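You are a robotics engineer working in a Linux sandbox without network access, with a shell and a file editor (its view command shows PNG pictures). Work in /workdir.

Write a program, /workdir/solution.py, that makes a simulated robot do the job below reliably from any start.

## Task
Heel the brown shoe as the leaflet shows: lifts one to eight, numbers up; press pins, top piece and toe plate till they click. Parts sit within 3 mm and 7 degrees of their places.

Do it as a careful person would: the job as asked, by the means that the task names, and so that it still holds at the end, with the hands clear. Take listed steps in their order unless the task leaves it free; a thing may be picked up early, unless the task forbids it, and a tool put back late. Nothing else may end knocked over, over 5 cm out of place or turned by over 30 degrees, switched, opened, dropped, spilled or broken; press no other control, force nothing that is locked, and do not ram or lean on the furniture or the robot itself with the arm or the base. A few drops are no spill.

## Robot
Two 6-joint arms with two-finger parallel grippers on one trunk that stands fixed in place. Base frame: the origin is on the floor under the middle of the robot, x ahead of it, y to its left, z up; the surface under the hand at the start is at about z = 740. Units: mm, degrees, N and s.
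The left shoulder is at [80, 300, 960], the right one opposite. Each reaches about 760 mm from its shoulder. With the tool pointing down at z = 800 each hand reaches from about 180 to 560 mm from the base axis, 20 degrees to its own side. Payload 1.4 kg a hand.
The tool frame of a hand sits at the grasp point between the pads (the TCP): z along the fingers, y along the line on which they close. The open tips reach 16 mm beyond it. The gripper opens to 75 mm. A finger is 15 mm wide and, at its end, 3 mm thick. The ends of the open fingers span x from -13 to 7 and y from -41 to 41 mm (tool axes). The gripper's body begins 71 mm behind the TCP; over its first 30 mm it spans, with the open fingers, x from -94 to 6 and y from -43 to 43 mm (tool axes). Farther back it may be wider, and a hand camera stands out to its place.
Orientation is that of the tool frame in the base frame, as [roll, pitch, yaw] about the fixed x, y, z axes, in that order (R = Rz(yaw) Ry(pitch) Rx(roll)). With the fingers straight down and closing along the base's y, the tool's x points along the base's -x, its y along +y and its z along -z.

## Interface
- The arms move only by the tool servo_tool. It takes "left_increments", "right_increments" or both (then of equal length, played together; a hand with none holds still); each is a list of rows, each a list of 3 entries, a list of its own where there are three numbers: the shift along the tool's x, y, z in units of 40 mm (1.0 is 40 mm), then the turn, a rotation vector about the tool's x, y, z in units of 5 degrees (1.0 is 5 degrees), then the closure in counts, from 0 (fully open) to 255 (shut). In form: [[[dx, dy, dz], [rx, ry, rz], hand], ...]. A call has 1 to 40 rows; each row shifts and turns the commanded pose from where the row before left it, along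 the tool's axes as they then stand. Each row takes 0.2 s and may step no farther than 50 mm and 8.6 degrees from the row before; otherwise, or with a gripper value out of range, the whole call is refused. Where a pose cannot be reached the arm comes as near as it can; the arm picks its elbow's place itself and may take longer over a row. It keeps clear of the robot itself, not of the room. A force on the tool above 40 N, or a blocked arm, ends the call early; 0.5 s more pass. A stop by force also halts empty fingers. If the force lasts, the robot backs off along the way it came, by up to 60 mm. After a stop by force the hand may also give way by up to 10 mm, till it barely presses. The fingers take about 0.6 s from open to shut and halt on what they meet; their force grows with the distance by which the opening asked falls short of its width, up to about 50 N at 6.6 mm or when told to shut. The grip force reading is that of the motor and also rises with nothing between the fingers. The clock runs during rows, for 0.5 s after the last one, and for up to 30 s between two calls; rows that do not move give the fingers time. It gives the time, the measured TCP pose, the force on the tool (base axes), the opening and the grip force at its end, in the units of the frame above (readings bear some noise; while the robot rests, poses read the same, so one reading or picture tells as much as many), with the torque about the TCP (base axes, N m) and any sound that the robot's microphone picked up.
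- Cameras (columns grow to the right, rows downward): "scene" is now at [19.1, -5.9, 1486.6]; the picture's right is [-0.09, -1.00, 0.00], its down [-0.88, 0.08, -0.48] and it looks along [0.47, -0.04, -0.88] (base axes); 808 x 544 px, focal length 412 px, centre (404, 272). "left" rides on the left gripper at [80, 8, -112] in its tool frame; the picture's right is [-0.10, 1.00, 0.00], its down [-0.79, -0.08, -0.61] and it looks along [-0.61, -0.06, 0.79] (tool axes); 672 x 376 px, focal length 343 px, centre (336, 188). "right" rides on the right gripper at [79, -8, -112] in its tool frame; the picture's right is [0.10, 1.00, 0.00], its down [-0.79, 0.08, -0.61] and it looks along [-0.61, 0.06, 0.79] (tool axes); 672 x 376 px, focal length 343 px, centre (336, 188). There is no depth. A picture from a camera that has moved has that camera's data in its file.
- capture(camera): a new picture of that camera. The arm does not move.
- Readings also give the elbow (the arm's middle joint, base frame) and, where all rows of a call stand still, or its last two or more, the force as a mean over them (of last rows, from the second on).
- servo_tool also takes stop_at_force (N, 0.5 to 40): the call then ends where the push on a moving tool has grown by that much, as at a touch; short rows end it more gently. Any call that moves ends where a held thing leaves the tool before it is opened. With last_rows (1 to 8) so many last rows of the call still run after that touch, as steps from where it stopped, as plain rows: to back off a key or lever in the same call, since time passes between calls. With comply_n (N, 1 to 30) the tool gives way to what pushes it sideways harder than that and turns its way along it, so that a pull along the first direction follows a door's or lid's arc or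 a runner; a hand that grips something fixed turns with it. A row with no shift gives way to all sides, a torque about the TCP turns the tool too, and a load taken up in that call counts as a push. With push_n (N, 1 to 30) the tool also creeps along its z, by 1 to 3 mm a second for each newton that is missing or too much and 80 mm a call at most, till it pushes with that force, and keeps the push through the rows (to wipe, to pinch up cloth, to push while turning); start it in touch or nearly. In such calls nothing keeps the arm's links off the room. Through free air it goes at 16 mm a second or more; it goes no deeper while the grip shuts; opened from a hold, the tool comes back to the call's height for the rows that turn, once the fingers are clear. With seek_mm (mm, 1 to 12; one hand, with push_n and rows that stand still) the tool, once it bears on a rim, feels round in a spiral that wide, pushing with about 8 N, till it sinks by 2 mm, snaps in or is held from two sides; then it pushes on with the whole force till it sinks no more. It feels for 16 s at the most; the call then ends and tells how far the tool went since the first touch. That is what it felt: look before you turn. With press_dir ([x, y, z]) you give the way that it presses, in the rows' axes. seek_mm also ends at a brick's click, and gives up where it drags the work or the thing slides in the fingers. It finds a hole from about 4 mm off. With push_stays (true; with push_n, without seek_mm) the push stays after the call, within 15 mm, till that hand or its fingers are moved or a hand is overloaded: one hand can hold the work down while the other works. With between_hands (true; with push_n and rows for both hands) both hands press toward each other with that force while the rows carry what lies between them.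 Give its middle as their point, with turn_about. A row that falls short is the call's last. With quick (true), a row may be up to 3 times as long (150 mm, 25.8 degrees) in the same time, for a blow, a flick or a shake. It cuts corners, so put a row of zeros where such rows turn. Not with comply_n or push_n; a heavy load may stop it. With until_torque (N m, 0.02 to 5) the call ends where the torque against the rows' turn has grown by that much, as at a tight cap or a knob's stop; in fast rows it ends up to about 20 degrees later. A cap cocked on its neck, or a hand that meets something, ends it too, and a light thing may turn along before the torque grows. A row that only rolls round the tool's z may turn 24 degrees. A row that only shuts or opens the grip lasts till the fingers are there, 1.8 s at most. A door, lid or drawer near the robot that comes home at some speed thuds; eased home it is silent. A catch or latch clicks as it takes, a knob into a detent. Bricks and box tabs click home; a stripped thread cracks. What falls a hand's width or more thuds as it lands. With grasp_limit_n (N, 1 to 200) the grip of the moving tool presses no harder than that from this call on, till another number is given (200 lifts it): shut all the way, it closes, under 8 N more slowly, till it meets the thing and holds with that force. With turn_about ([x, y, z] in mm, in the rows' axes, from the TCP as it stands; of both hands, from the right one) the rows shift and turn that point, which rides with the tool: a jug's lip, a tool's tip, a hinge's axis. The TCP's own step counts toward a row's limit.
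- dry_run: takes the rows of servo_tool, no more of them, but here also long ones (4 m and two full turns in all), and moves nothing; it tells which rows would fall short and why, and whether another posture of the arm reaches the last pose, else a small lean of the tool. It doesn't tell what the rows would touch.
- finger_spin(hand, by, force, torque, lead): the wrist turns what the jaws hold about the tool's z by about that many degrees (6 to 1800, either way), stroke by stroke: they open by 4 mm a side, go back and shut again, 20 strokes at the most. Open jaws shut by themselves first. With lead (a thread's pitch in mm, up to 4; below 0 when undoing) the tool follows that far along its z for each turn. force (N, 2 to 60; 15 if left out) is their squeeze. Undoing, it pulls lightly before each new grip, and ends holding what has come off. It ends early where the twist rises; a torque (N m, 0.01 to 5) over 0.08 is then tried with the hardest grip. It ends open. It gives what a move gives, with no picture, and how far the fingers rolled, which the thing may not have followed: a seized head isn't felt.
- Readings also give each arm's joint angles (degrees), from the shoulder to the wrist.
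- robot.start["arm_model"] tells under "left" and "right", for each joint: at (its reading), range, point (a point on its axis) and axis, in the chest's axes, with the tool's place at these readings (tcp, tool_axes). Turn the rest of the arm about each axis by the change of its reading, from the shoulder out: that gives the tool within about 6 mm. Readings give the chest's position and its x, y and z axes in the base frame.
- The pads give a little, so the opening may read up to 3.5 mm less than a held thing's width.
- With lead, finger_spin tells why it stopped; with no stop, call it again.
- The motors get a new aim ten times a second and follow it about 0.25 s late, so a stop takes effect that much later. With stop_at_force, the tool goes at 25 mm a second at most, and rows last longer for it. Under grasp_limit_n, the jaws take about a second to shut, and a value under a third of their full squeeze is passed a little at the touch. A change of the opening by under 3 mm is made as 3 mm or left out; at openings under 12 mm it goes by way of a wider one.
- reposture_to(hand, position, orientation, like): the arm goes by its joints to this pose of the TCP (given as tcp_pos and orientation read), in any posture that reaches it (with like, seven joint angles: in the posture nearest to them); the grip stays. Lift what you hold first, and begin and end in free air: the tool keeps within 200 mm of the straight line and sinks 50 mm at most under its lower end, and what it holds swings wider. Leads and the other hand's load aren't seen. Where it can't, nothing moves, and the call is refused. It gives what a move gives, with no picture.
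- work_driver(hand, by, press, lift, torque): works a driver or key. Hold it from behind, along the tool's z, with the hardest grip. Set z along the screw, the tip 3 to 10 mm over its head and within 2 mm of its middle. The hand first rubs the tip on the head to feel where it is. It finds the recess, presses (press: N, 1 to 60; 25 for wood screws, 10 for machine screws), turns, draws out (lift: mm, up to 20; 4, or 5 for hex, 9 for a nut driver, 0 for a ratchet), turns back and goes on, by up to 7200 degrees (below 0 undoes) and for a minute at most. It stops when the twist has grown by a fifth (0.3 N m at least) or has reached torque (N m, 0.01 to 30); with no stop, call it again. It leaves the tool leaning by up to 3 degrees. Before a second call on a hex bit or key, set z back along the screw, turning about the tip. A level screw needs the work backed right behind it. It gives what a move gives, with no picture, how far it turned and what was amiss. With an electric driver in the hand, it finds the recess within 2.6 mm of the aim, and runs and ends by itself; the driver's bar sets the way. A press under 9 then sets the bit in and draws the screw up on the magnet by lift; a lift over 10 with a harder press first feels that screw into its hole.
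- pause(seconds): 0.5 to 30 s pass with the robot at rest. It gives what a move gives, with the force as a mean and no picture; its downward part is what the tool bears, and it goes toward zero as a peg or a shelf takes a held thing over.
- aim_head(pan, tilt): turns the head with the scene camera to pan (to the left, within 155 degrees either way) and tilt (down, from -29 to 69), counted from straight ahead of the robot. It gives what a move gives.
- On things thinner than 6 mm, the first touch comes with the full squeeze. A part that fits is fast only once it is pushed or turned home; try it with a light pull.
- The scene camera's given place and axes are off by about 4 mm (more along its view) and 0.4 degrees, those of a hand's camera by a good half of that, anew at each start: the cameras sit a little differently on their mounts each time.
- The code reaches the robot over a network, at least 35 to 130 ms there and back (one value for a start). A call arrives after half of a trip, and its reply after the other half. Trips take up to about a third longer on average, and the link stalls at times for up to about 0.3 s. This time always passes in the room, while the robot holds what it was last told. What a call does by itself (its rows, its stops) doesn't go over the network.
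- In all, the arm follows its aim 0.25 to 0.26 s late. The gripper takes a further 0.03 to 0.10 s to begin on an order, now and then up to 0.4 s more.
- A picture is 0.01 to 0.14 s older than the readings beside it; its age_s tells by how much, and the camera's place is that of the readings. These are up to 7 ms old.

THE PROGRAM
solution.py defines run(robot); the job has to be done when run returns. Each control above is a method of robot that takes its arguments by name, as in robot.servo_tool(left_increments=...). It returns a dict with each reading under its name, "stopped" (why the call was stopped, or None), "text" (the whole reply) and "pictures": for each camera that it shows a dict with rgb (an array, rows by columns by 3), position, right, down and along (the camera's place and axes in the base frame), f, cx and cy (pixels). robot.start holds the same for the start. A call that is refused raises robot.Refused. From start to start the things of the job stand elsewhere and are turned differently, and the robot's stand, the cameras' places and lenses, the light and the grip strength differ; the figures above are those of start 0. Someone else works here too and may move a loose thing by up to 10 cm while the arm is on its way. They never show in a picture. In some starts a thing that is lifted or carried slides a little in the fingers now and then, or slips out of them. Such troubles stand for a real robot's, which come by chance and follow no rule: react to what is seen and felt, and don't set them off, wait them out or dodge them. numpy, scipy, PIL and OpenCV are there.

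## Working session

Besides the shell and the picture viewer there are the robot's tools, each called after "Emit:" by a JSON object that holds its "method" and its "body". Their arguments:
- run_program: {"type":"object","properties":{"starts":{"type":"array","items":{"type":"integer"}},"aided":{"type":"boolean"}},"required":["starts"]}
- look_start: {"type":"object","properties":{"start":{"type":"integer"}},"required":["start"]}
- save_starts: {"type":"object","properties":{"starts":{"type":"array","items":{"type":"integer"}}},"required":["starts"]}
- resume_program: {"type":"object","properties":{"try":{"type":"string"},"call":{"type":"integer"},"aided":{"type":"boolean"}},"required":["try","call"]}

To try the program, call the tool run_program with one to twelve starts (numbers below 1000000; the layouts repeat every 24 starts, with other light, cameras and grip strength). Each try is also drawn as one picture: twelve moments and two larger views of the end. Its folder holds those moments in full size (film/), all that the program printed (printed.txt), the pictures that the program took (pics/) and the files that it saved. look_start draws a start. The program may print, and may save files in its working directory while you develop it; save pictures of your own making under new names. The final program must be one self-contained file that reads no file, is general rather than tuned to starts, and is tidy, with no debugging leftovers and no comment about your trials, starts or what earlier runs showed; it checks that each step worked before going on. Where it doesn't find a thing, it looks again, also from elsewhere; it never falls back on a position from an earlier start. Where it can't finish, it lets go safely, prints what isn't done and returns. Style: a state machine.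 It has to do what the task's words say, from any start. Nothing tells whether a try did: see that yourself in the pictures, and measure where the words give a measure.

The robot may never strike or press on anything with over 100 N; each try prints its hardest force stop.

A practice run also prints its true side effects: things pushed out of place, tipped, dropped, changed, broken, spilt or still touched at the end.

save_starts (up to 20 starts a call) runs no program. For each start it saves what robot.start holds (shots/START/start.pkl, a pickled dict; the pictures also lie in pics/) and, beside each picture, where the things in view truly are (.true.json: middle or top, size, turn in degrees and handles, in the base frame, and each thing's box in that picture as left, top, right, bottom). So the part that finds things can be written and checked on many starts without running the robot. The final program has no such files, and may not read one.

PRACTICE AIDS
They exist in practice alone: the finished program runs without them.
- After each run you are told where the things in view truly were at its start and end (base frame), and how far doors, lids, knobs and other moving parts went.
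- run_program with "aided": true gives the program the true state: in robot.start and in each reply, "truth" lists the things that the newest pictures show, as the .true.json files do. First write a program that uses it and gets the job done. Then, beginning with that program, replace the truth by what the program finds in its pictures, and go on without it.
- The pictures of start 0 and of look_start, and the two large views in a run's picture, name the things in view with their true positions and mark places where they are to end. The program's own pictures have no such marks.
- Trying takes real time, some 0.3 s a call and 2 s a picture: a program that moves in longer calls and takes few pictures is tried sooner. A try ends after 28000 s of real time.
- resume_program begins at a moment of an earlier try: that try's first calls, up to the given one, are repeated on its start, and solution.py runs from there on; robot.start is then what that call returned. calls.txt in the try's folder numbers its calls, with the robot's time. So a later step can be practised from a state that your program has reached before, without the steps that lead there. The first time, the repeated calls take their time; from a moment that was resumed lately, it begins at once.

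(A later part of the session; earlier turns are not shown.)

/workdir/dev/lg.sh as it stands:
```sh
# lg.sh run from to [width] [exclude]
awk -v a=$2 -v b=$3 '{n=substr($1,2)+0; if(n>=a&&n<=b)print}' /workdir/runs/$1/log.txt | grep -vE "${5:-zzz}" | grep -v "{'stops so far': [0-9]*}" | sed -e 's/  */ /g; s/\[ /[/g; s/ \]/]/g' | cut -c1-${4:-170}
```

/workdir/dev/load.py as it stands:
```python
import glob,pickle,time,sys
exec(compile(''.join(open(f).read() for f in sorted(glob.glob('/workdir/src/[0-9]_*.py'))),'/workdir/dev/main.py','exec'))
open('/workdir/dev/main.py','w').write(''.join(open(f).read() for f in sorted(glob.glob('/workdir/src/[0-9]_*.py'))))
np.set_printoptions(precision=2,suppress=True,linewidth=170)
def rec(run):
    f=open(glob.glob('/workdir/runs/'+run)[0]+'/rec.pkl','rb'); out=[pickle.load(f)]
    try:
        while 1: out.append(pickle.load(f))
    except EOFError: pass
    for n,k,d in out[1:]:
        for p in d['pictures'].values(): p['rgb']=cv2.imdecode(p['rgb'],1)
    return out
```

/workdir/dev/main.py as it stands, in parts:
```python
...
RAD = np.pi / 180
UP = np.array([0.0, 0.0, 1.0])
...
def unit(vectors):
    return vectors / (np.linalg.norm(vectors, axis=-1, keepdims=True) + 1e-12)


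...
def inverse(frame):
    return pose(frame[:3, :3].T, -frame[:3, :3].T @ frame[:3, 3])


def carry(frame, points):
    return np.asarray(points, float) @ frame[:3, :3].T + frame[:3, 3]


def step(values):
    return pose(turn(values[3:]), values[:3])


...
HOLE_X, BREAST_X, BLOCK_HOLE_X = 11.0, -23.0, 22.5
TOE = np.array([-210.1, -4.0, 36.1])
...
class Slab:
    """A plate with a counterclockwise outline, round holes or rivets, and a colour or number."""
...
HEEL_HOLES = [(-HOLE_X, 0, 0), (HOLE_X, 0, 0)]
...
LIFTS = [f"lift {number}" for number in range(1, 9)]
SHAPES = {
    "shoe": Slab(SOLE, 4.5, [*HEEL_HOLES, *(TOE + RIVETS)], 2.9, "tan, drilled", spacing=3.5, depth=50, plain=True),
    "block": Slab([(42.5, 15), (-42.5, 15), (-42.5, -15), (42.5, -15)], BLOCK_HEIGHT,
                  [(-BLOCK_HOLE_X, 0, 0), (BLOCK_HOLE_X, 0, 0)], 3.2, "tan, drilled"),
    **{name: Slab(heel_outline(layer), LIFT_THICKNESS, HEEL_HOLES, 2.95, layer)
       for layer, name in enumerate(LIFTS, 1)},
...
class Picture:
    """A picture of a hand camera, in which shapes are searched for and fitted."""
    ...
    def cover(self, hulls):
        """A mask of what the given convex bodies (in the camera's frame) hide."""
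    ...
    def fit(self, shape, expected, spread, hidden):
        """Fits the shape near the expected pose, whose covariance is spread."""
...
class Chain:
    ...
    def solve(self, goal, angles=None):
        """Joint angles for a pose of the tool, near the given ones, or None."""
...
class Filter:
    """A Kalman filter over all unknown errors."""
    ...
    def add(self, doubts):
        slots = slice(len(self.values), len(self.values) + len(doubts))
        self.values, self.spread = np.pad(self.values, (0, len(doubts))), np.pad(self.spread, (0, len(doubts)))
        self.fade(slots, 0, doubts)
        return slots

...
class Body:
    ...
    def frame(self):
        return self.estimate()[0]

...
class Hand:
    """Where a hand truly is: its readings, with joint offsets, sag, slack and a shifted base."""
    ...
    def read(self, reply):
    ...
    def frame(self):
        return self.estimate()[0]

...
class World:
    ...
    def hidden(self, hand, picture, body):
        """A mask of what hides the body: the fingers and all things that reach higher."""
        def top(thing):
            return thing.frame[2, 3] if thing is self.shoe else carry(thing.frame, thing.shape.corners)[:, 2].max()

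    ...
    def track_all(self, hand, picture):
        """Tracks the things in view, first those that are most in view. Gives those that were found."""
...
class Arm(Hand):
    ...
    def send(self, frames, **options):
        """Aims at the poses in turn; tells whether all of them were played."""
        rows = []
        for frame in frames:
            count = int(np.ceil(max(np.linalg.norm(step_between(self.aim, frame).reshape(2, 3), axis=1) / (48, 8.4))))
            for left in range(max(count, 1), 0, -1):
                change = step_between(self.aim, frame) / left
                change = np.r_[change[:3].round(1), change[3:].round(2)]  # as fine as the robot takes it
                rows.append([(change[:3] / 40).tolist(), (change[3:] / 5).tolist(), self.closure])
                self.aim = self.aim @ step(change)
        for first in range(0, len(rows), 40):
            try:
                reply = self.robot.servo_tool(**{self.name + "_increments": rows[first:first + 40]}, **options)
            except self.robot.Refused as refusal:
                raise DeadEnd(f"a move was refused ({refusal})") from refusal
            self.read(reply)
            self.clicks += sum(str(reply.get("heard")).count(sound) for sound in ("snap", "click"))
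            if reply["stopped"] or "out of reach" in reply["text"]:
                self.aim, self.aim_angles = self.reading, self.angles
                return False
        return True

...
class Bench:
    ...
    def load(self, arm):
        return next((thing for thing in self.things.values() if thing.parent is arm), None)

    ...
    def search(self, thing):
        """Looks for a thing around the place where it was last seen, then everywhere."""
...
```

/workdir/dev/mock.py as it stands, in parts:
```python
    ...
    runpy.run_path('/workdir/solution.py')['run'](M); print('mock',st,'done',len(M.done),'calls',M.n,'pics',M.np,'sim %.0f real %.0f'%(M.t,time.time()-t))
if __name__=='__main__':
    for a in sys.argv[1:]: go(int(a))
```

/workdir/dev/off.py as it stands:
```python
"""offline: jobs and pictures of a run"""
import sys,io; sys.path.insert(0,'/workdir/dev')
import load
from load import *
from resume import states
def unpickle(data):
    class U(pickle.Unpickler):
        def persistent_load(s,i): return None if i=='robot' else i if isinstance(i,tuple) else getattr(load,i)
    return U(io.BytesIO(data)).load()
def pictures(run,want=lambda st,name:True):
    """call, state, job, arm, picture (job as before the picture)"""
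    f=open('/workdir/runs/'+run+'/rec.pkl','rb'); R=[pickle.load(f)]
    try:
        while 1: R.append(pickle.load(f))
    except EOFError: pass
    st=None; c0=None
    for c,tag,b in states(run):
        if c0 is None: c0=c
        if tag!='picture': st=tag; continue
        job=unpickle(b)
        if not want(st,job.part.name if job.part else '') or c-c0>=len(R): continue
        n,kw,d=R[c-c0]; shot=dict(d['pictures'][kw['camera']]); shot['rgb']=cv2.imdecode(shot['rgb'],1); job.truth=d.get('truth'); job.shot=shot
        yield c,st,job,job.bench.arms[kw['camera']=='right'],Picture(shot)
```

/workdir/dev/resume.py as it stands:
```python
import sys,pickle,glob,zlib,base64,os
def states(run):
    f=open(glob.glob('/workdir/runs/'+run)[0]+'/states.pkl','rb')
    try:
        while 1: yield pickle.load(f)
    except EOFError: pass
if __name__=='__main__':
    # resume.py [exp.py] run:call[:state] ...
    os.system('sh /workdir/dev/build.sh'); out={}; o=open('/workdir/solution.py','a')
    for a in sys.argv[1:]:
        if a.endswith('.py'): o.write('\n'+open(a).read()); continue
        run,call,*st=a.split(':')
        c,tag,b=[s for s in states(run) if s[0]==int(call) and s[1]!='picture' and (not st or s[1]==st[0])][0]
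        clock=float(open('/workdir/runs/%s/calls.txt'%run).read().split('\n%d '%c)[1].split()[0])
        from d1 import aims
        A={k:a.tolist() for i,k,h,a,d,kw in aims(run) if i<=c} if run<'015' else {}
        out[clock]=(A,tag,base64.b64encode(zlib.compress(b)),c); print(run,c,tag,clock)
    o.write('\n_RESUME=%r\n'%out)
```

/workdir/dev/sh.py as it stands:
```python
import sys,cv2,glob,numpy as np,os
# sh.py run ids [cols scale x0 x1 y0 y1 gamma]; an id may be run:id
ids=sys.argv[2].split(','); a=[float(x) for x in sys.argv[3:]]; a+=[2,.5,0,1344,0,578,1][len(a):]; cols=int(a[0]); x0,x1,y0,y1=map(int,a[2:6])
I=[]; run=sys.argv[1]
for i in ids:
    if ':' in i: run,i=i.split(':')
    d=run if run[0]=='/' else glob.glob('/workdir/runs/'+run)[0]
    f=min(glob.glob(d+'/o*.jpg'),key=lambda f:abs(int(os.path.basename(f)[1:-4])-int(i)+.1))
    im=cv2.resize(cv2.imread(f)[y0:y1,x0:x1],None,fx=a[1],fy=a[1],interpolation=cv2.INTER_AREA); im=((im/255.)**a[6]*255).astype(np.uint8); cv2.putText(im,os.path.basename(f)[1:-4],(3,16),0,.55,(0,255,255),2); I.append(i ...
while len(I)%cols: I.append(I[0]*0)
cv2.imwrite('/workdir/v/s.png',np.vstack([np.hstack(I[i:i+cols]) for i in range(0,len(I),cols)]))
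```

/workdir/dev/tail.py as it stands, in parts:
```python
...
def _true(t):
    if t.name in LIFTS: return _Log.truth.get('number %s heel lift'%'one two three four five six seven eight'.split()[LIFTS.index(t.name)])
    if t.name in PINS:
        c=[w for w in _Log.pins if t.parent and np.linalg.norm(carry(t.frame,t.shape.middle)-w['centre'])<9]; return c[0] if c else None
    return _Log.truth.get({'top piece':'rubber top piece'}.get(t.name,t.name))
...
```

```bash
cd /workdir && python dev/sh.py 021_start24 263,274,277,021_start30:346,021_start27:365,021_start35:324 3 1.6 480 860 210 450 0.6; cat > dev/h2.py <<'E'
import sys,glob,re,numpy as np
for d in sorted(glob.glob('/workdir/runs/'+sys.argv[1]+'*')):
    st=None; R={}
    for l in open(d+'/log.txt'):
        m=re.search(r'== (\w+) (\w+ \w+)',l)
        if m: st,part=m.groups()
        if 'plan ' in l and ' to ' in l: arm=l.split()[5][0]; toshoe='to shoe' in l
        if st=='OFFER' and toshoe and 'est-true' in l:
            E={n.strip():np.array(v.split(),float) for n,v in re.findall(r'(lift \d|top piece|toe plate|pin \d|shoe)\[([^\]]*)\]',l)}
            ref=[v for n,v in E.items() if n!=part and n!='shoe' and (part!='toe plate')]
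            if part in E and ref: R.setdefault((part,arm),[]).append(E[part]-np.mean(ref,0))
    print(d.split('start')[-1],' '.join('%s%s%s %.1f,%.1f'%(p[0].upper(),p[-1],a,*np.mean(v,0)[[0,2]]) for (p,a),v in R.items()))
E
python dev/h2.py 021
```

```text
24 P2l 0.8,-1.4 L1l 0.6,-1.6 L2r 0.7,-0.5 L3l 1.1,-0.8 L4r 0.8,-0.7 L5l 2.1,-0.6 L6l 1.2,-0.5 L7r 0.9,-0.0 L8r 0.5,0.2 Tel 3.2,-2.1 Ter 2.3,-1.2
25 L2l 1.1,-1.5 L3l 0.8,-1.2 L4l 1.2,-0.9 L5l 1.0,-0.7 L6l 0.9,-0.5 L7l 1.7,-0.8 L8l 0.8,-0.8 Tel 2.2,-2.2
26 P2l 0.4,-1.6 L1l 1.2,-1.4 L2l 1.5,-1.2 L3l 0.9,-0.8 L4l 0.7,-0.8 L5l 0.7,-0.3 L6l 0.9,-0.6 L7l 1.5,-0.5 L8l 0.9,-0.5 Tel 2.0,-2.2
27 P2l 1.1,-1.4 L1l 1.3,-1.5 L2l 1.7,-1.5 L3l 1.1,-1.0 L4l 1.6,-0.9 L5l 1.5,-0.8 L6l 1.2,-0.7 L7l 1.8,-0.4 L8l 1.6,-0.4 Tel 2.4,-1.3
28 P2l 0.8,-1.5 L1l 0.8,-1.0 L2l 1.0,-0.8 L3l 1.6,-0.2 L4l 1.4,0.7 L5l 1.5,-0.4 L6l 1.0,1.2 L7r 1.5,0.1 L8r 1.3,0.1
30 P2l 0.8,-1.8 L1l 1.1,-1.7 L2l 1.6,-0.7 L3l 1.2,-0.3 L4l 1.0,-1.2 L5l 1.1,-0.4 L6l 1.1,-0.7 L7l 0.7,-0.2 L8l 0.8,-0.6 Tel 2.0,-2.0
32 P2l 0.6,-0.9 L1l 0.9,-1.8
34 P2r 0.4,-2.0 L1l 0.8,-1.1 L2r 1.0,-0.9 L3l 1.7,-0.7 L4r 0.9,-0.9 L5l 1.3,0.4 L6l 1.1,-0.4 L7r 1.0,0.2 L8r -0.1,-0.1
35 P2l 0.8,-1.6 L1l 0.9,-1.5 L2l 1.4,-1.8 L3l 0.9,-1.1 L4l 1.2,-1.0 L5l 0.8,-0.3 L6l 1.2,-0.9 L7l 1.6,-0.7 L8l 0.9,-0.9 Tel 4.2,-3.7
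36 P2l 0.7,-1.6 L1l 1.7,-1.9
43 P2r 0.8,-1.3 L1r 1.3,-1.4 L2r 1.3,-0.1 L3r 1.2,-0.9 L4r 1.2,-0.7 L5r 1.6,-0.5 L6r 1.2,-0.3 L7r 1.1,-0.1 L8r 1.3,-0.6 Ter 2.4,-1.0
46 P2r 0.7,-1.9 L1l 0.8,-1.3 L2r 0.4,-1.0 L3l 1.5,-0.8 L4r 0.4,-0.5 L5l 1.6,-0.6 L6l 1.2,-0.7 L7r 1.6,-0.4 L8r 0.9,-0.5 Ter 2.7,-2.1
```

View /workdir/v/s.png

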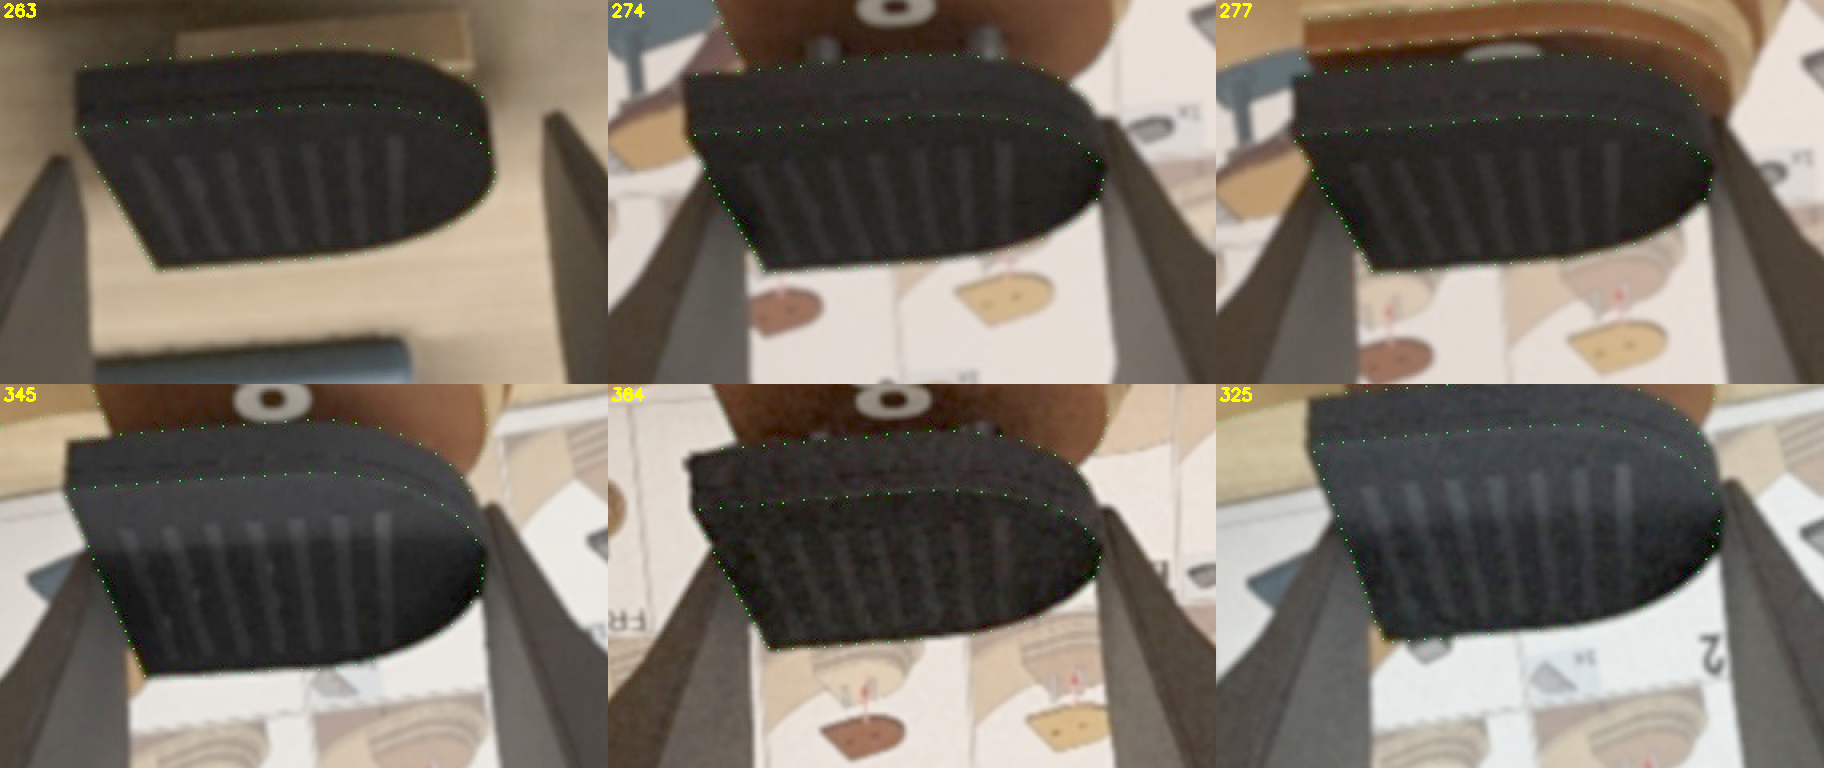

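```bash
cd /workdir/dev && cat > h3.py <<'E'
from off import *
D=[]
for d in sorted(glob.glob('/workdir/runs/021*')):
    run=d.split('/')[-1]; n={}
    for c,st,job,arm,pic in pictures(run,lambda st,nm:st=='offer' and nm=='top piece'):
        w=job.bench.world; p=job.part; T={t['name']:t for t in job.truth or []}
        if job.plan.base is not w.shoe or 'rubber top piece' not in T or 'number eight heel lift' not in T: continue
        key=(run[9:],arm.name[0],round(job.taken_at[0,3],1)); n[key]=n.get(key,0)+1
        if n[key]>8: continue
        w.track_all(arm,pic); L8=w.things['lift 8']
        mid=lambda t:carry(t.frame,t.shape.middle-UP*t.shape.thickness/2)
        sh=T['brown lasted shoe']['centre']; off=carry(w.shoe.frame,(0,0,0))-(np.array(sh)+(0.2,91,43.8))
        true=np.array(T['rubber top piece']['centre'])+off
        pic.edge_pixels=pic.edge_ways=None
        D.append((key,c,job.shot,arm.camera.frame,p.frame,true,T['rubber top piece'],mid(L8)-off-T['number eight heel lift']['centre'],arm.frame,job.plan.grasp))
pickle.dump(D,open('/tmp/top.pkl','wb')); print(len(D)); print(D[0][6])
E
time python h3.py
```

```text
78
{'name': 'rubber top piece', 'centre': [502.0, 18.0, 943.0], 'size': [49.0, 44.0, 8.0], 'yaw': -92.0, 'tilt': 0, 'foot_top_z': [939.0, 948.0]}
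real	0m13.567s
user	0m19.430s
sys	0m0.937s
```

```bash
cd /workdir/dev && cat > h4.py <<'E'
from off import *
D=pickle.load(open('/tmp/top.pkl','rb')); P=[Picture(d[2]) for d in D]
class Sil(Slab):
    def edges(self,eye,focal):
        wall=unit(np.cross(eye-self.rim,self.rim_way))[:,2]; lo=wall>0
        return self.rim-UP*self.thickness*lo[:,None],self.rim_way
def outline(dl=0,dw=0):
    r=22-dw; c=26.15-dl-r
    return [(-23+dl,r),(-23+dl,-r),*[(c+r*np.cos(a),r*np.sin(a)) for a in np.linspace(-90,90,25)*RAD]]
def ev(tag,S,show=False):
    R={}
    for (key,c,shot,C,F,true,t,l8,H,G),pic in zip(D,P):
        m=pic.fit(S,inverse(C)@F,np.diag([1,3,3,3,1,1.])**2,pic.cover([]))
        m=pic.fit(S,m.frame,np.diag([1,3,3,3,1,1.])**2,pic.cover([]))
        W=C@m.frame@step(m.pull); e=carry(W,(1.575,0,-4))-true
        R.setdefault(key[:2],[]).append(np.r_[e,W[0,2]/RAD,m.share,l8])
    M=np.array([np.mean(v,0) for v in R.values()]); print(tag,'mean',M.mean(0)[:5],'std',M.std(0)[:4])
    if show:
        for k,m in zip(R,M): print('  ',k,len(R[k]),m)
if __name__=='__main__':
    ev('now',SHAPES['top piece'],True)
    ev('sil',Sil(outline(),8,[],0,'black'),True)
    ev('sil-.4',Sil(outline(.4,.4),8,[],0,'black'))
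    ev('sil-.4 7.5',Sil(outline(.4,.4),7.5,[],0,'black'))
E
python h4.py
```

```text
now mean [ 2.71 -0.5  -1.66 -0.02  0.89] std [0.5  0.37 0.42 0.48]
   ('24', 'l') 16 [ 2.84 -0.84 -1.68 -0.19  0.82 -0.31 -0.25  0.31]
   ('24', 'r') 16 [ 2.14 -0.1  -1.29 -0.25  0.86 -1.41 -0.15  0.51]
   ('25', 'l') 8 [ 1.89 -0.63 -1.84  0.32  0.89 -0.21 -0.05  0.33]
   ('26', 'l') 4 [ 2.91 -0.78 -1.96  0.42  0.95  0.94 -0.2   0.35]
   ('27', 'l') 8 [ 2.76 -0.56 -1.26 -0.5   0.93  0.41 -0.29  0.24]
   ('30', 'l') 8 [ 2.61 -1.03 -1.65 -0.71  0.94  0.68 -0.62  0.45]
   ('35', 'l') 6 [ 3.33 -0.51 -2.39  0.61  0.88  0.17 -0.33  0.43]
   ('43', 'r') 7 [ 2.37  0.23 -0.91  0.59  0.85  0.69  0.18  0.04]
   ('46', 'r') 5 [ 3.54 -0.3  -1.98 -0.49  0.91  0.85 -0.21  0.49]
sil mean [ 2.49 -0.44 -1.5   0.15  0.94] std [0.39 0.34 0.3  0.55]
   ('24', 'l') 16 [ 2.53 -0.75 -1.52 -0.12  0.93 -0.31 -0.25  0.31]
   ('24', 'r') 16 [ 1.99 -0.08 -1.24 -0.28  0.93 -1.41 -0.15  0.51]
   ('25', 'l') 8 [ 1.7  -0.55 -1.65  0.61  0.95 -0.21 -0.05  0.33]
   ('26', 'l') 4 [ 2.66 -0.68 -1.76  0.66  0.99  0.94 -0.2   0.35]
   ('27', 'l') 8 [ 2.8  -0.57 -1.35 -0.76  0.96  0.41 -0.29  0.24]
   ('30', 'l') 8 [ 2.44 -0.93 -1.45 -0.3   0.95  0.68 -0.62  0.45]
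   ('35', 'l') 6 [ 3.08 -0.39 -2.12  1.09  0.93  0.17 -0.33  0.43]
   ('43', 'r') 7 [ 2.53  0.23 -0.99  0.46  0.91  0.69  0.18  0.04]
   ('46', 'r') 5 [ 2.68 -0.2  -1.42  0.01  0.93  0.85 -0.21  0.49]
sil-.4 mean [ 0.6  -0.37 -0.33  0.21  0.94] std [0.37 0.24 0.2  0.54]
sil-.4 7.5 mean [ 0.1  -0.35 -0.27 -0.33  0.94] std [0.37 0.24 0.17 0.55]
```

```bash
cd /workdir/dev && cat > h5.py <<'E'
from off import *
import os
if not os.path.exists('/tmp/lifts.pkl'):
  D=[]
  for d in sorted(glob.glob('/workdir/runs/021*')):
    run=d.split('/')[-1]; n={}
    for c,st,job,arm,pic in pictures(run,lambda st,nm:st in('offer','check') and nm in(*LIFTS,'toe plate')):
        w=job.bench.world; p=job.part; T={t['name']:t for t in job.truth or []}
        nm='number %s heel lift'%'one two three four five six seven eight'.split()[LIFTS.index(p.name)] if p.name in LIFTS else p.name
        if job.plan.base is not w.shoe or nm not in T: continue
        key=(st,run[9:],p.name); n[key]=n.get(key,0)+1
        if n[key]>(1 if p.name in LIFTS else 4): continue
        w.track_all(arm,pic)
        sh=T['brown lasted shoe']['centre']; off=carry(w.shoe.frame,(0,0,0))-(np.array(sh)+(0.2,91,43.8))
        if p.name=='toe plate': off=carry(w.shoe.frame,TOE)-(np.array(sh)+(4.2,91-210.1,43.8+36.1))
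        D.append((key,c,job.shot,arm.camera.frame,p.frame,np.array(T[nm]['centre'])+off,w.hidden(arm,pic,p)))
  pickle.dump(D,open('/tmp/lifts.pkl','wb'))
D=pickle.load(open('/tmp/lifts.pkl','rb'))
def outline(k,d):
    r=31-k-d; c=BREAST_X+72.55-2.6*k-d-r
    return [(-23+d,r),(-23+d,-r),*[(c+r*np.cos(a),r*np.sin(a)) for a in np.linspace(-90,90,25)*RAD]]
V={'now':(0,4.5),'in.15':(.15,4.5),'in.27':(.27,4.5),'in.2 t4.2':(.2,4.2)}
R={}
for key,c,shot,C,F,true,hid in D:
    pic=Picture(shot); S0=SHAPES[key[2]]
    for tag,(d,t) in V.items():
        if key[2] not in LIFTS and tag!='now': continue
        S=Slab(outline(S0.face,d),t,HEEL_HOLES,2.95,1) if key[2] in LIFTS else S0
        m=pic.fit(S,inverse(C)@F,np.diag([1,2,2,2,1,1.])**2,hid)
        W=C@m.frame@step(m.pull); e=carry(W,S0.middle-UP*(2.25 if key[2] in LIFTS else 4.5))-true
        R.setdefault((key[0],tag,S0.face%2 if key[2] in LIFTS else 9),[]).append(np.r_[e,W[0,2]/RAD,m.share])
for k in sorted(R): print(k,len(R[k]),np.median(R[k],0),np.std(R[k],0)[:4])
E
time python h5.py
```

```text
('check', 'in.15', 0) 40 [ 0.33 -0.14 -0.38  0.    0.92] [0.58 0.36 0.61 0.41]
('check', 'in.15', 1) 42 [0.16 0.01 0.35 0.41 0.9 ] [0.62 0.45 0.62 0.6 ]
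('check', 'in.2 t4.2', 0) 40 [ 0.15 -0.14 -0.15 -0.06  0.94] [0.55 0.36 0.53 0.55]
('check', 'in.2 t4.2', 1) 42 [-0.14 -0.03  0.55  0.21  0.94] [0.57 0.43 0.54 0.76]
('check', 'in.27', 0) 40 [-0.23 -0.15  0.13 -0.04  0.92] [0.58 0.36 0.61 0.42]
('check', 'in.27', 1) 42 [-0.52 -0.02  0.85  0.36  0.89] [0.68 0.45 0.68 0.66]
('check', 'now', 0) 40 [ 0.93 -0.09 -0.96  0.12  0.93] [0.58 0.37 0.59 0.38]
('check', 'now', 1) 42 [ 0.74  0.01 -0.2   0.41  0.9 ] [0.61 0.44 0.59 0.58]
('check', 'now', 9) 14 [ 0.51  0.03 -0.01  0.15  0.95] [0.71 0.15 0.46 0.72]
('offer', 'in.15', 0) 40 [ 0.97 -0.37 -0.08  0.29  0.87] [0.62 0.34 0.49 0.64]
('offer', 'in.15', 1) 42 [ 1.01 -0.22 -0.39  0.38  0.95] [0.43 0.29 0.37 0.31]
('offer', 'in.2 t4.2', 0) 40 [ 0.54 -0.39  0.01  0.03  0.92] [0.57 0.33 0.5  0.67]
('offer', 'in.2 t4.2', 1) 42 [ 0.5  -0.24 -0.2   0.13  0.94] [0.44 0.29 0.38 0.33]
('offer', 'in.27', 0) 40 [ 0.53 -0.37  0.15  0.26  0.88] [0.61 0.34 0.45 0.66]
('offer', 'in.27', 1) 42 [ 0.58 -0.23 -0.16  0.38  0.95] [0.43 0.3  0.34 0.31]
('offer', 'now', 0) 40 [ 1.54 -0.41 -0.48  0.22  0.87] [0.67 0.35 0.52 0.64]
('offer', 'now', 1) 42 [ 1.48 -0.27 -0.68  0.4   0.94] [0.45 0.29 0.4  0.31]
('offer', 'now', 9) 26 [ 1.98 -0.21 -0.96 -0.48  0.89] [0.77 0.38 0.52 0.93]
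real	0m47.197s
user	1m9.606s
sys	0m0.963s
```

```bash
cd /workdir && cat > dev/h6.py <<'E'
import sys,glob,re,numpy as np
np.set_printoptions(precision=1,suppress=True,linewidth=200)
R={}
for d in sorted(glob.glob('/workdir/runs/'+sys.argv[1]+'*')):
    for l in open(d+'/log.txt'):
        m=re.search(r'lined up \[([^\]]*)\]',l)
        if m: lu=np.array(m[1].split(),float)
        m=re.search(r'RES (\w+) (\w+) \w+ (\w) (\d+) try (\d+) swung \[([^\]]*)\] seen \[([^\]]*)\]',l)
        if m: R.setdefault((m[2],m[1]),[]).append(np.r_[np.array(m[6].split(),float),float(m[7].split()[2]),lu[:2],int(m[5]),int(d.split('start')[-1])])
for k,v in sorted(R.items()):
    v=np.array(v); print(k,len(v),'x y z rz seenz lux luy')
    if len(v)>9: print(np.percentile(v,[0,10,50,90,100],axis=0)[:,:7])
    else: print(v)
E
python dev/h6.py 021
```

```text
('lift', 'MISS') 8 x y z rz seenz lux luy
[[ 0.4 -3.4 -2.2 -0.2 -2.   0.5 -0.8  0.  25. ]
 [ 0.3 -3.4 -2.3 -0.1 -1.9  0.2 -0.3  1.  25. ]
 [ 0.5 -0.5 -1.6  0.1 -1.3  1.2  1.2  0.  25. ]
 [-0.  -2.7 -2.  -0.2 -1.8  0.  -0.6  1.  25. ]
 [ 1.3 -3.  -2.1  0.1 -1.2  0.1 -0.   0.  34. ]
 [ 1.2 -3.6 -0.4 -0.5 -1.2  0.1 -0.5  0.  43. ]
 [ 0.7 -1.7 -1.2  0.2 -0.9 -0.7  0.   0.  46. ]
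 [ 2.3 -2.1 -1.7  0.2 -0.8  0.4 -0.5  1.  46. ]]
('lift', 'ON') 82 x y z rz seenz lux luy
[[ -1.   -1.8 -13.5  -0.5 -13.4  -0.6  -0.7]
 [ -0.8  -1.1  -9.9  -0.2  -9.7  -0.4  -0.5]
 [ -0.1  -0.5  -8.1   0.   -8.   -0.1  -0.1]
 [  0.8   0.1  -6.3   0.3  -6.1   0.3   0.5]
 [  1.4   1.5  -4.6   0.5  -4.5   0.6   0.8]]
('pin', 'ON') 24 x y z rz seenz lux luy
[[-1.4 -0.9 -4.4 -1.7 -3.9 -0.5 -0.6]
 [-0.9 -0.5 -4.2 -1.2 -3.6 -0.5 -0.5]
 [-0.5  0.1 -3.9  0.2 -3.2 -0.  -0. ]
 [ 0.9  0.9 -3.2  1.  -2.8  0.5  0.4]
 [ 1.2  1.1 -2.6  2.4 -2.   0.7  1.1]]
('toe', 'ON') 7 x y z rz seenz lux luy
[[ 0.5 -0.3 -3.7 -0.1 -3.3  0.6  0.1  0.  24. ]
 [-0.  -0.4 -3.6 -0.5 -3.   0.3 -0.   0.  26. ]
 [-0.5 -0.7 -4.1 -0.  -3.7 -0.5 -0.2  0.  27. ]
 [ 0.7  0.3 -4.3 -0.  -3.8  0.4 -0.1  0.  30. ]
 [-0.4 -0.9 -4.1 -0.  -3.6  0.1 -0.1  0.  35. ]
 [-0.2 -0.3 -4.  -0.2 -3.6 -0.1  0.2  0.  43. ]
 [ 0.2 -0.9 -4.2  0.  -3.9  0.  -0.2  0.  46. ]]
('top', 'NOCLICK') 34 x y z rz seenz lux luy
[[-1.4 -2.9 -4.5 -0.4 -3.7 -0.5 -0.5]
 [-0.9 -2.  -3.7 -0.2 -3.5 -0.4 -0.1]
 [-0.1 -0.9 -3.   0.1 -2.5 -0.1  0.2]
 [ 0.8  0.2 -1.8  0.4 -1.6  0.4  0.5]
 [ 2.4  1.  -1.5  0.5 -0.2  0.5  0.6]]
('top', 'ON') 41 x y z rz seenz lux luy
[[-1.9 -3.1 -4.6 -0.4 -4.4 -0.5 -0.5]
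 [-0.9 -2.6 -3.9 -0.2 -3.5 -0.4 -0.1]
 [-0.3 -1.1 -3.1  0.1 -2.9 -0.   0.2]
 [ 0.8  0.1 -1.8  0.4 -1.8  0.4  0.5]
 [ 2.4  1.  -1.5  0.6 -1.2  0.5  0.7]]
```

```bash
cd /workdir/dev && cat > h7.py <<'E'
from load import *
import re
for run in ['021_start25','021_start32','014_start1','014_start11']:
    f=open('/workdir/runs/'+run+'/rec.pkl','rb'); S=pickle.load(f); H={k:Hand(Filter(),S,k) for k in('left','right')}; i=0; seen=set()
    try:
        while 1:
            n,kw,d=pickle.load(f); i+=1
            for k,v in d.items():
                if 'out of reach' in k:
                    h=H[k.split()[0]]; h.read(d); key=tuple((h.angles/8).round())
                    if key in seen: continue
                    seen.add(key); T=h.reading
                    print(run[4:],i,h.name[0],re.findall(r'would ([^;]*)',v)[:1],'q',h.angles.round(),'tcp',T[:3,3].round(),'cam',h.camera.frame[:3,3].round(),'wr',carry(T,(-45,0,-185)).round(),'el',np.round(d[h.name+'_elbow']))
    except EOFError: pass
E
python h7.py | sed -e 's/  */ /g; s/\[ /[/g; s/\. / /g; s/\.\]/]/g'
```

```text
start25 113 r ["meet the robot's body"] q [58 28 111 26 113 52] tcp [294 9 808] cam [172 -1 871] wr [250 12 993] el [137 -178 1193]
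start25 135 r ["meet the robot's body"] q [61 24 115 22 120 54] tcp [293 15 826] cam [163 4 871] wr [223 14 1003] el [121 -188 1201]
start25 160 r ["meet the robot's body"] q [57 30 108 29 111 53] tcp [292 10 801] cam [173 2 870] wr [257 17 988] el [143 -171 1188]
start25 183 r ["meet the robot's body"] q [57 33 106 30 110 54] tcp [294 11 793] cam [177 7 865] wr [264 20 981] el [149 -164 1182]
start25 189 r ["meet the robot's body"] q [56 32 107 26 108 53] tcp [298 20 793] cam [181 11 865] wr [268 18 981] el [150 -166 1183]
start25 225 l ["meet the robot's body"] q [53 28 115 24 107 49] tcp [295 14 793] cam [180 26 869] wr [269 14 982] el [146 185 1193]
start25 307 r ["meet the robot's body"] q [56 31 110 26 107 51] tcp [293 9 790] cam [177 -4 864] wr [266 9 978] el [149 -170 1185]
start25 708 r ["meet the robot's body"] q [54 37 102 33 103 51] tcp [297 14 783] cam [190 6 869] wr [291 19 973] el [165 -157 1172]
start25 714 r ["meet the robot's body"] q [54 37 101 37 104 51] tcp [290 6 785] cam [185 3 873] wr [287 22 975] el [165 -155 1171]
start25 750 l ["meet the robot's body"] q [51 30 114 23 107 51] tcp [304 19 784] cam [188 25 861] wr [279 18 973] el [154 182 1189]
start25 841 r ["meet the robot's body"] q [54 35 106 29 105 51] tcp [296 14 783] cam [185 3 863] wr [280 15 973] el [159 -162 1177]
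start25 847 r ["meet the robot's body"] q [54 34 107 27 104 50] tcp [297 14 783] cam [186 2 862] wr [280 12 972] el [159 -163 1178]
start25 876 r ["meet the robot's body"] q [55 31 110 26 108 51] tcp [295 8 791] cam [179 -4 864] wr [266 8 980] el [148 -171 1186]
start25 883 r ["meet the robot's body"] q [56 32 107 26 109 51] tcp [303 16 793] cam [185 6 863] wr [269 17 981] el [151 -167 1183]
start25 1016 l ["meet the robot's body"] q [55 26 114 25 112 57] tcp [298 9 805] cam [176 7 871] wr [257 7 991] el [138 188 1197]
start25 1071 l ["meet the robot's body"] q [38 15 137 11 103 34] tcp [299 133 786] cam [184 144 863] wr [274 130 975] el [129 246 1215]
start25 1078 l ["meet the robot's body"] q [37 18 134 13 101 34] tcp [299 128 778] cam [189 139 862] wr [285 126 968] el [142 238 1211]
start25 1082 l ["meet the robot's body"] q [40 9 140 11 105 34] tcp [293 129 804] cam [174 143 873] wr [256 129 991] el [107 261 1221]
start25 1089 r ["meet the robot's body"] q [63 53 70 47 109 60] tcp [297 132 793] cam [182 122 867] wr [272 131 981] el [164 -93 1118]
start25 1204 l ["meet the robot's body"] q [57 21 119 22 114 51] tcp [289 19 816] cam [165 31 876] wr [238 17 999] el [124 203 1206]
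start25 1215 r ["meet the robot's body"] q [58 19 121 18 123 45] tcp [312 -24 836] cam [180 -38 873] wr [230 -14 1008] el [117 -211 1210]
start25 1221 l ["meet the robot's body"] q [57 20 120 23 118 54] tcp [291 27 822] cam [163 30 876] wr [232 19 1003] el [120 207 1208]
start32 107 r ["meet the robot's body"] q [56 30 110 25 111 53] tcp [300 12 798] cam [179 3 863] wr [260 13 984] el [145 -173 1188]
start32 133 r ["meet the robot's body"] q [56 33 106 29 109 53] tcp [295 14 792] cam [179 6 865] wr [267 19 980] el [151 -165 1182]
start1 88 l ['meet the other arm'] q [59 48 44 55 121 52] tcp [402 -154 975] cam [267 -140 1002] wr [311 -126 1139] el [173 116 1137]
start1 103 l ['meet the other arm'] q [59 46 47 54 122 52] tcp [402 -154 979] cam [265 -141 1002] wr [305 -126 1140] el [169 119 1142]
start1 108 l ['meet the other arm'] q [59 46 48 52 123 52] tcp [401 -156 979] cam [265 -143 1001] wr [303 -127 1139] el [167 120 1144]
start1 124 l ['meet the other arm'] q [60 44 51 51 124 53] tcp [398 -152 986] cam [261 -141 1006] wr [296 -123 1145] el [162 125 1151]
start1 134 l ['meet the other arm'] q [60 43 52 52 124 53] tcp [395 -148 991] cam [258 -138 1010] wr [293 -120 1149] el [160 129 1155]
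start1 139 l ['meet the other arm'] q [60 42 53 51 124 53] tcp [395 -147 992] cam [258 -137 1011] wr [292 -118 1149] el [159 130 1157]
start11 96 l ['meet the other arm'] q [52 44 44 54 111 49] tcp [432 -137 1006] cam [299 -115 1038] wr [350 -86 1170] el [185 138 1148]
start11 101 l ['meet the other arm'] q [52 44 44 53 111 49] tcp [434 -139 1016] cam [300 -117 1045] wr [349 -85 1178] el [183 140 1151]
start11 106 l ['meet the other arm'] q [53 43 45 52 112 50] tcp [434 -141 1022] cam [299 -120 1048] wr [345 -86 1181] el [181 141 1154]
```

```bash
cd /workdir/dev && cat > h8.py <<'E'
from load import *
import re
for run,lo,hi in [('021_start32',104,165),('021_start25',110,142)]:
    f=open('/workdir/runs/'+run+'/rec.pkl','rb'); S=pickle.load(f); H={k:Hand(Filter(),S,k) for k in('left','right')}; i=0; A={k:h.reading for k,h in H.items()}
    while i<hi:
        n,kw,d=pickle.load(f); i+=1
        for k,h in H.items():
            rows=kw.get(k+'_increments')
            if not rows: continue
            for a,b,g in rows: A[k]=A[k]@step(np.r_[np.array(a)*40,np.array(b)*5])
            h.read(d); o=[v for kk,v in d.items() if 'out of reach' in kk]
            if i>=lo and (len(rows)>=9 or o): print(run[4:],i,k[0],len(rows),h.angles-h.chain.solve(A[k]),re.sub("the arm would meet the robot's body; ",'',o[0])[:90] if o else '')
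            if i==107: print(d['text'][:300])
E
python h8.py
```

```text
start32 105 r 23 [-0.14  0.06  0.45 -0.33 -0.29 -0.15] 
start32 107 r 9 [-0.09  0.13 -2.43  4.25  0.59  0.88] row 2 (row 2: short by 12.0 mm and 2.0 degrees)
clock: 158.9
left_tcp_pos: [288.5, 348.4, 972.9]
left_orientation: [179.3, 9.2, -177.3]
left_force: [2.6, -0.4, 0.5]
left_ft_torque: [0.03, 0.06, 0.0]
left_opening: 75.0
left_finger_force: 0.0
left_joint angles: [-10.8, -7.4, 0.0, 112.3, 66.0, 89.5, -8.0]
left_elbow: [46.1, 297.2, 1221.9]
right_tcp_
start32 110 r 12 [-0.17 -0.15 -1.63  3.62  0.31  0.25] 
start32 112 r 9 [-0.15 -2.62 -2.74  6.34  0.73  0.48] row 2 (row 2: short by 17.0 mm and 2.0 degrees)
start32 116 r 22 [ 0.09 -4.51 -1.58  7.36  1.42  0.27] 
start32 117 r 9 [ 0.25 -5.11 -1.55  7.57  1.69  0.4 ] 
start32 121 r 19 [ 0.3  -4.34 -1.75  7.2   1.39  0.45] 
start32 123 r 9 [ 0.29 -4.88 -1.14  6.72  1.48  0.35] 
start32 124 r 9 [ 0.06 -4.13 -1.4   6.88  1.6   0.3 ] 
start32 125 r 9 [ 0.09 -4.95 -1.13  6.83  1.55  0.18] 
start32 127 r 9 [ 0.15 -4.83 -1.19  7.    1.58  0.36] 
start32 131 r 24 [-0.23 -1.58 -2.63  6.22  0.68  0.48] 
start32 133 r 9 [-0.12 -2.6  -4.43  9.67  1.13  1.15] row 2 (row 2: short by 10.0 mm and 1.0 degrees)
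start32 136 r 13 [-0.24 -1.95 -3.81  8.88  0.84  0.77] 
start32 138 r 9 [-0.07 -4.04 -4.44 12.4   1.16  0.89] row 2 (row 2: short by 16.0 mm and 2.0 degrees)
start32 143 r 23 [ 0.13 -8.21 -2.38 12.95  2.88  0.17] 
start32 144 r 9 [ 0.16 -8.82 -2.11 13.02  3.03  0.06] 
start32 145 r 9 [ 0.23 -8.78 -2.17 12.8   2.92  0.04] 
start32 146 r 9 [ 0.24 -8.82 -2.24 13.09  2.95  0.09] 
start32 150 r 20 [ 0.27 -9.24 -2.51 14.27  3.01  0.01] 
start32 152 r 9 [ -0.05 -10.18  -1.45  13.41   2.96  -0.35] 
start32 153 r 9 [ 0.1  -9.31 -1.83 13.78  2.93 -0.14] 
start32 154 r 9 [ 0.24 -9.9  -1.36 13.28  3.21  0.05] 
start32 156 r 9 [-0.09 -8.95 -1.93 13.35  2.83 -0.45] 
start32 157 r 9 [ 0.11 -9.35 -1.56 13.34  2.98 -0.27] 
start32 158 r 9 [ 0.28 -9.15 -1.87 13.59  3.08 -0.06] 
start32 160 r 9 [-0.12 -9.81 -1.79 13.54  2.88 -0.09] 
start32 161 r 9 [-0.03 -9.81 -1.73 13.31  2.88 -0.06] 
start32 162 r 9 [ 0.15 -8.94 -1.78 13.32  2.86 -0.28] 
start32 164 r 9 [  0.17 -10.02  -1.6   13.35   2.83  -0.17] 
start32 165 r 9 [ 0.13 -9.83 -1.58 13.24  2.98 -0.07] 
clock: 165.9
left_tcp_pos: [281.6, 345.7, 973.4]
left_orientation: [179.8, 8.5, 178.4]
left_force: [5.6, -0.5, 3.2]
left_ft_torque: [0.05, 0.06, 0.1]
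left_opening: 74.9
left_finger_force: 0.0
left_joint angles: [-10.6, -8.4, 0.0, 113.0, 67.0, 88.4, -12.0]
left_elbow: [41.9, 296.9, 1220.9]
right_tcp_
start25 110 r 9 [ 0.03 -0.23 -0.24  0.24 -0.05  0.08] 
start25 113 r 23 [-0.44 -1.45 -0.02  1.6  -0.52 -0.7 ] row 14 (row 14: short by 7.0 mm and 0.0 degrees)
start25 118 r 12 [-0.13 -2.53 -0.5   3.77 -0.36 -0.1 ] row 3 (row 3: short by 12.0 mm and 0.0 degrees)
start25 121 r 19 [ 0.14 -3.65 -0.2   4.68  0.38  0.03] 
start25 122 r 9 [-0.4  -3.79 -0.32  4.56 -0.   -0.41] 
start25 123 r 9 [-0.24 -3.58 -0.26  4.77  0.11 -0.27] 
start25 124 r 9 [-0.19 -3.52 -0.11  4.6   0.22 -0.39] 
start25 128 r 17 [-0.28 -3.78 -0.4   4.82  0.   -0.31] 
start25 130 r 9 [-0.27 -4.8   0.49  4.75  0.04 -0.43] 
start25 131 r 9 [-0.24 -4.11  0.13  4.94  0.18 -0.25] 
start25 135 r 23 [ 0.13 -7.73 -0.02  6.46 -0.41 -0.16] row 12 (row 12: short by 16.0 mm and 2.0 degrees)
start25 139 r 12 [  0.32 -12.3    0.04   8.96  -0.17   0.09] row 1 (row 1: short by 15.0 mm and 2.0 degrees)
```

```bash
cd /workdir && grep -c "'snap" runs/021_*/log.txt | tr '\n' ' '; sh dev/lg.sh 021_start36 124 135 200 "settle"; python dev/sh.py 021_start36 130,132,134,142,144,146 3 0.45; sh dev/lg.sh 021_start28 220 232 200 "settle|est-true"; sh dev/lg.sh 021_start43 78 92 200 "settle|est-true"; grep -h follow runs/021*/log.txt | sed -e 's/  */ /g' | cut -c1-150
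```

```text
runs/021_start24/log.txt:4 runs/021_start25/log.txt:2 runs/021_start26/log.txt:4 runs/021_start27/log.txt:4 runs/021_start28/log.txt:2 runs/021_start30/log.txt:4 runs/021_start32/log.txt:2 runs/021_start34/log.txt:2 runs/021_start35/log.txt:4 runs/021_start36/log.txt:2 runs/021_start43/log.txt:4 runs/021_start46/log.txt:4 [124 193] opening 66.4
[124 193] == OFFER lift 2 
[125 196] !! servo_tool {'stopped': 'stopped in row 13 (left hand): the held thing left the tool; the commanded pose is now the measured one'}
[125 196] XX offer lift 2 the arm was stopped
[125 196] == RECOVER lift 2 the arm was stopped
[129 201] swing 12.0 missing -3.8 [10.6 -5.7 5.3]
[131 202] look l L5:1.00/1.00 shoe:0.94/0.61[-0.1 0. 0.1 -0. 0. 0.] L1:0.65/0.74 pin 1:0.96/1.00 pin 2:1.00/1.00
[131 202] est-true lift 1[2.5 8.4 -0.3] pin 1[2.8 8.2 0.7] pin 2[2.6 8.3 0.7] true []
[133 204] look l shoe:0.69/0.41[0.7 -1. 0.8 -0.1 0.1 0.2] ~top piece:0.59/1.00 L3:0.98/0.85 ~L1:0.26/0.17
[133 204] est-true lift 1[2.5 8.5 -0.3] pin 1[2.9 8.3 0.7] true []
[135 206] look l shoe:0.99/0.32[2.3 -1.4 -0.4 -0. -0.1 0.3]
[135 206] est-true lift 1[2.6 8.5 -0.4] pin 1[3. 8.3 0.7] pin 2[2.7 8.3 0.6] true []
[220 334] look l L6:0.87/0.94[-1. -0.4 0.1 0.2 0.1 -0.1]
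[220 334] lined up [0.13 0.64 -0.1 -0.4 -0.1 0.26] 0.1
[221 336] opening 56.1
[221 336] == OFFER lift 6 
[223 342] look l shoe:0.88/0.27[0.7 -0. -0.8 0.2 0. 0.1] L5:0.89/0.72 L6:0.94/1.00[-0.1 -1.4 0.2 0.3 -1.2 0.] pin 1:0.67/1.00 pin 2:0.81/1.00
[227 349] look l shoe:0.81/0.34[1. -0.7 0.2 -0. -0.1 0.1] L5:0.95/0.72 ~L6:0.26/1.00[-0.3 -0.6 0. 1.7 -0. -0.3] pin 1:0.89/0.67 pin 2:1.00/0.67
[227 349] follow lift 6 False ['0.62/1.00 [0.4 2.3 -1.9 0.6 -0.2 -1.1]', '0.70/1.00 [0. 1. -3. 1.3 -0.6 0.9]']
[227 349] XX offer lift 6 the lift 6 is not where it was expected
[227 349] == RECOVER lift 6 the lift 6 is not where it was expected
[229 351] swing 12.0 missing -0.0 [-1.63 -1. 39.72 -2.37 0.82 1.01] [-3.9 2.9 -2.7]
[229 351] == OFFER lift 6 
[231 354] look l ~shoe:0.90/0.26[0.7 -0.4 -0.2 0.1 0. 0.1] L5:0.91/0.73 ~L6:0.22/1.00[-0.1 -0.1 -0.1 0.8 -2. 0.] pin 1:0.93/1.00 pin 2:0.85/1.00
[231 354] follow lift 6 True ['0.72/1.00 [0. 2.2 -2.2 1.2 0.5 -2.4]', '0.98/1.00 [-0. -0.2 -3.6 2.6 0.8 -0.1]']
[80 119] look l L1:0.80/1.00[-1.7 4.2 -0. 0.3 -0.2 -0.] L5:0.92/0.84
[84 126] look l ~L1:0.27/0.92[0.3 -0.1 0.1 -0.2 -0. 0.] L5:0.94/0.83
[84 126] follow lift 1 False ['0.33/0.93 [0.4 0.1 -2. 0.1 0.1 1.7]', '0.37/0.97 [-0.4 -0.2 -4.4 0.1 -0.4 4.2]']
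[84 126] XX pick lift 1 the lift 1 is not where it was expected
[84 126] == RECOVER lift 1 the lift 1 is not where it was expected
[86 128] swing 12.0 missing 0.7 [8.6 -0.7 -2.5]
[88 131] look l L5:1.00/0.97
[88 131] found lift 1 [588.69 242.74 764.05] 91.5
[88 131] == PICK lift 1 
[88 131] plan lift 1 left tilt 34 yaw 1 z 764.1 to block [7. 50. 86. 11. 96. 7.] [58. 62. 59. 40. 120. 53.]
[91 136] look l L1:0.80/1.00[-0.6 -0.3 0.1 -0.1 -0.3 0.2] L5:0.94/0.93
[632 895] follow top piece True ['0.77/1.00 [-0.9 -1.3 -1.4 -0.2 -0.5 1.2]']
[190 289] follow lift 4 True ['0.75/0.69 [ 0.2 1.9 -1.6 -2.8 0.4 -1.3]']
[227 349] follow lift 6 False ['0.62/1.00 [ 0.4 2.3 -1.9 0.6 -0.2 -1.1]', '0.70/1.00 [ 0. 1. -3. 1.3 -0.6 0.9]']
[231 354] follow lift 6 True ['0.72/1.00 [ 0. 2.2 -2.2 1.2 0.5 -2.4]', '0.98/1.00 [-0. -0.2 -3.6 2.6 0.8 -0.1]']
[231 375] follow lift 2 True ['0.82/0.98 [ 1.9 -3.3 -1. -0.2 -0.2 -0.1]']
[84 126] follow lift 1 False ['0.33/0.93 [ 0.4 0.1 -2. 0.1 0.1 1.7]', '0.37/0.97 [-0.4 -0.2 -4.4 0.1 -0.4 4.2]']
[145 233] follow lift 2 True ['0.92/1.00 [ 0. -0.5 -1.6 6.4 -0.4 1.6]']
```

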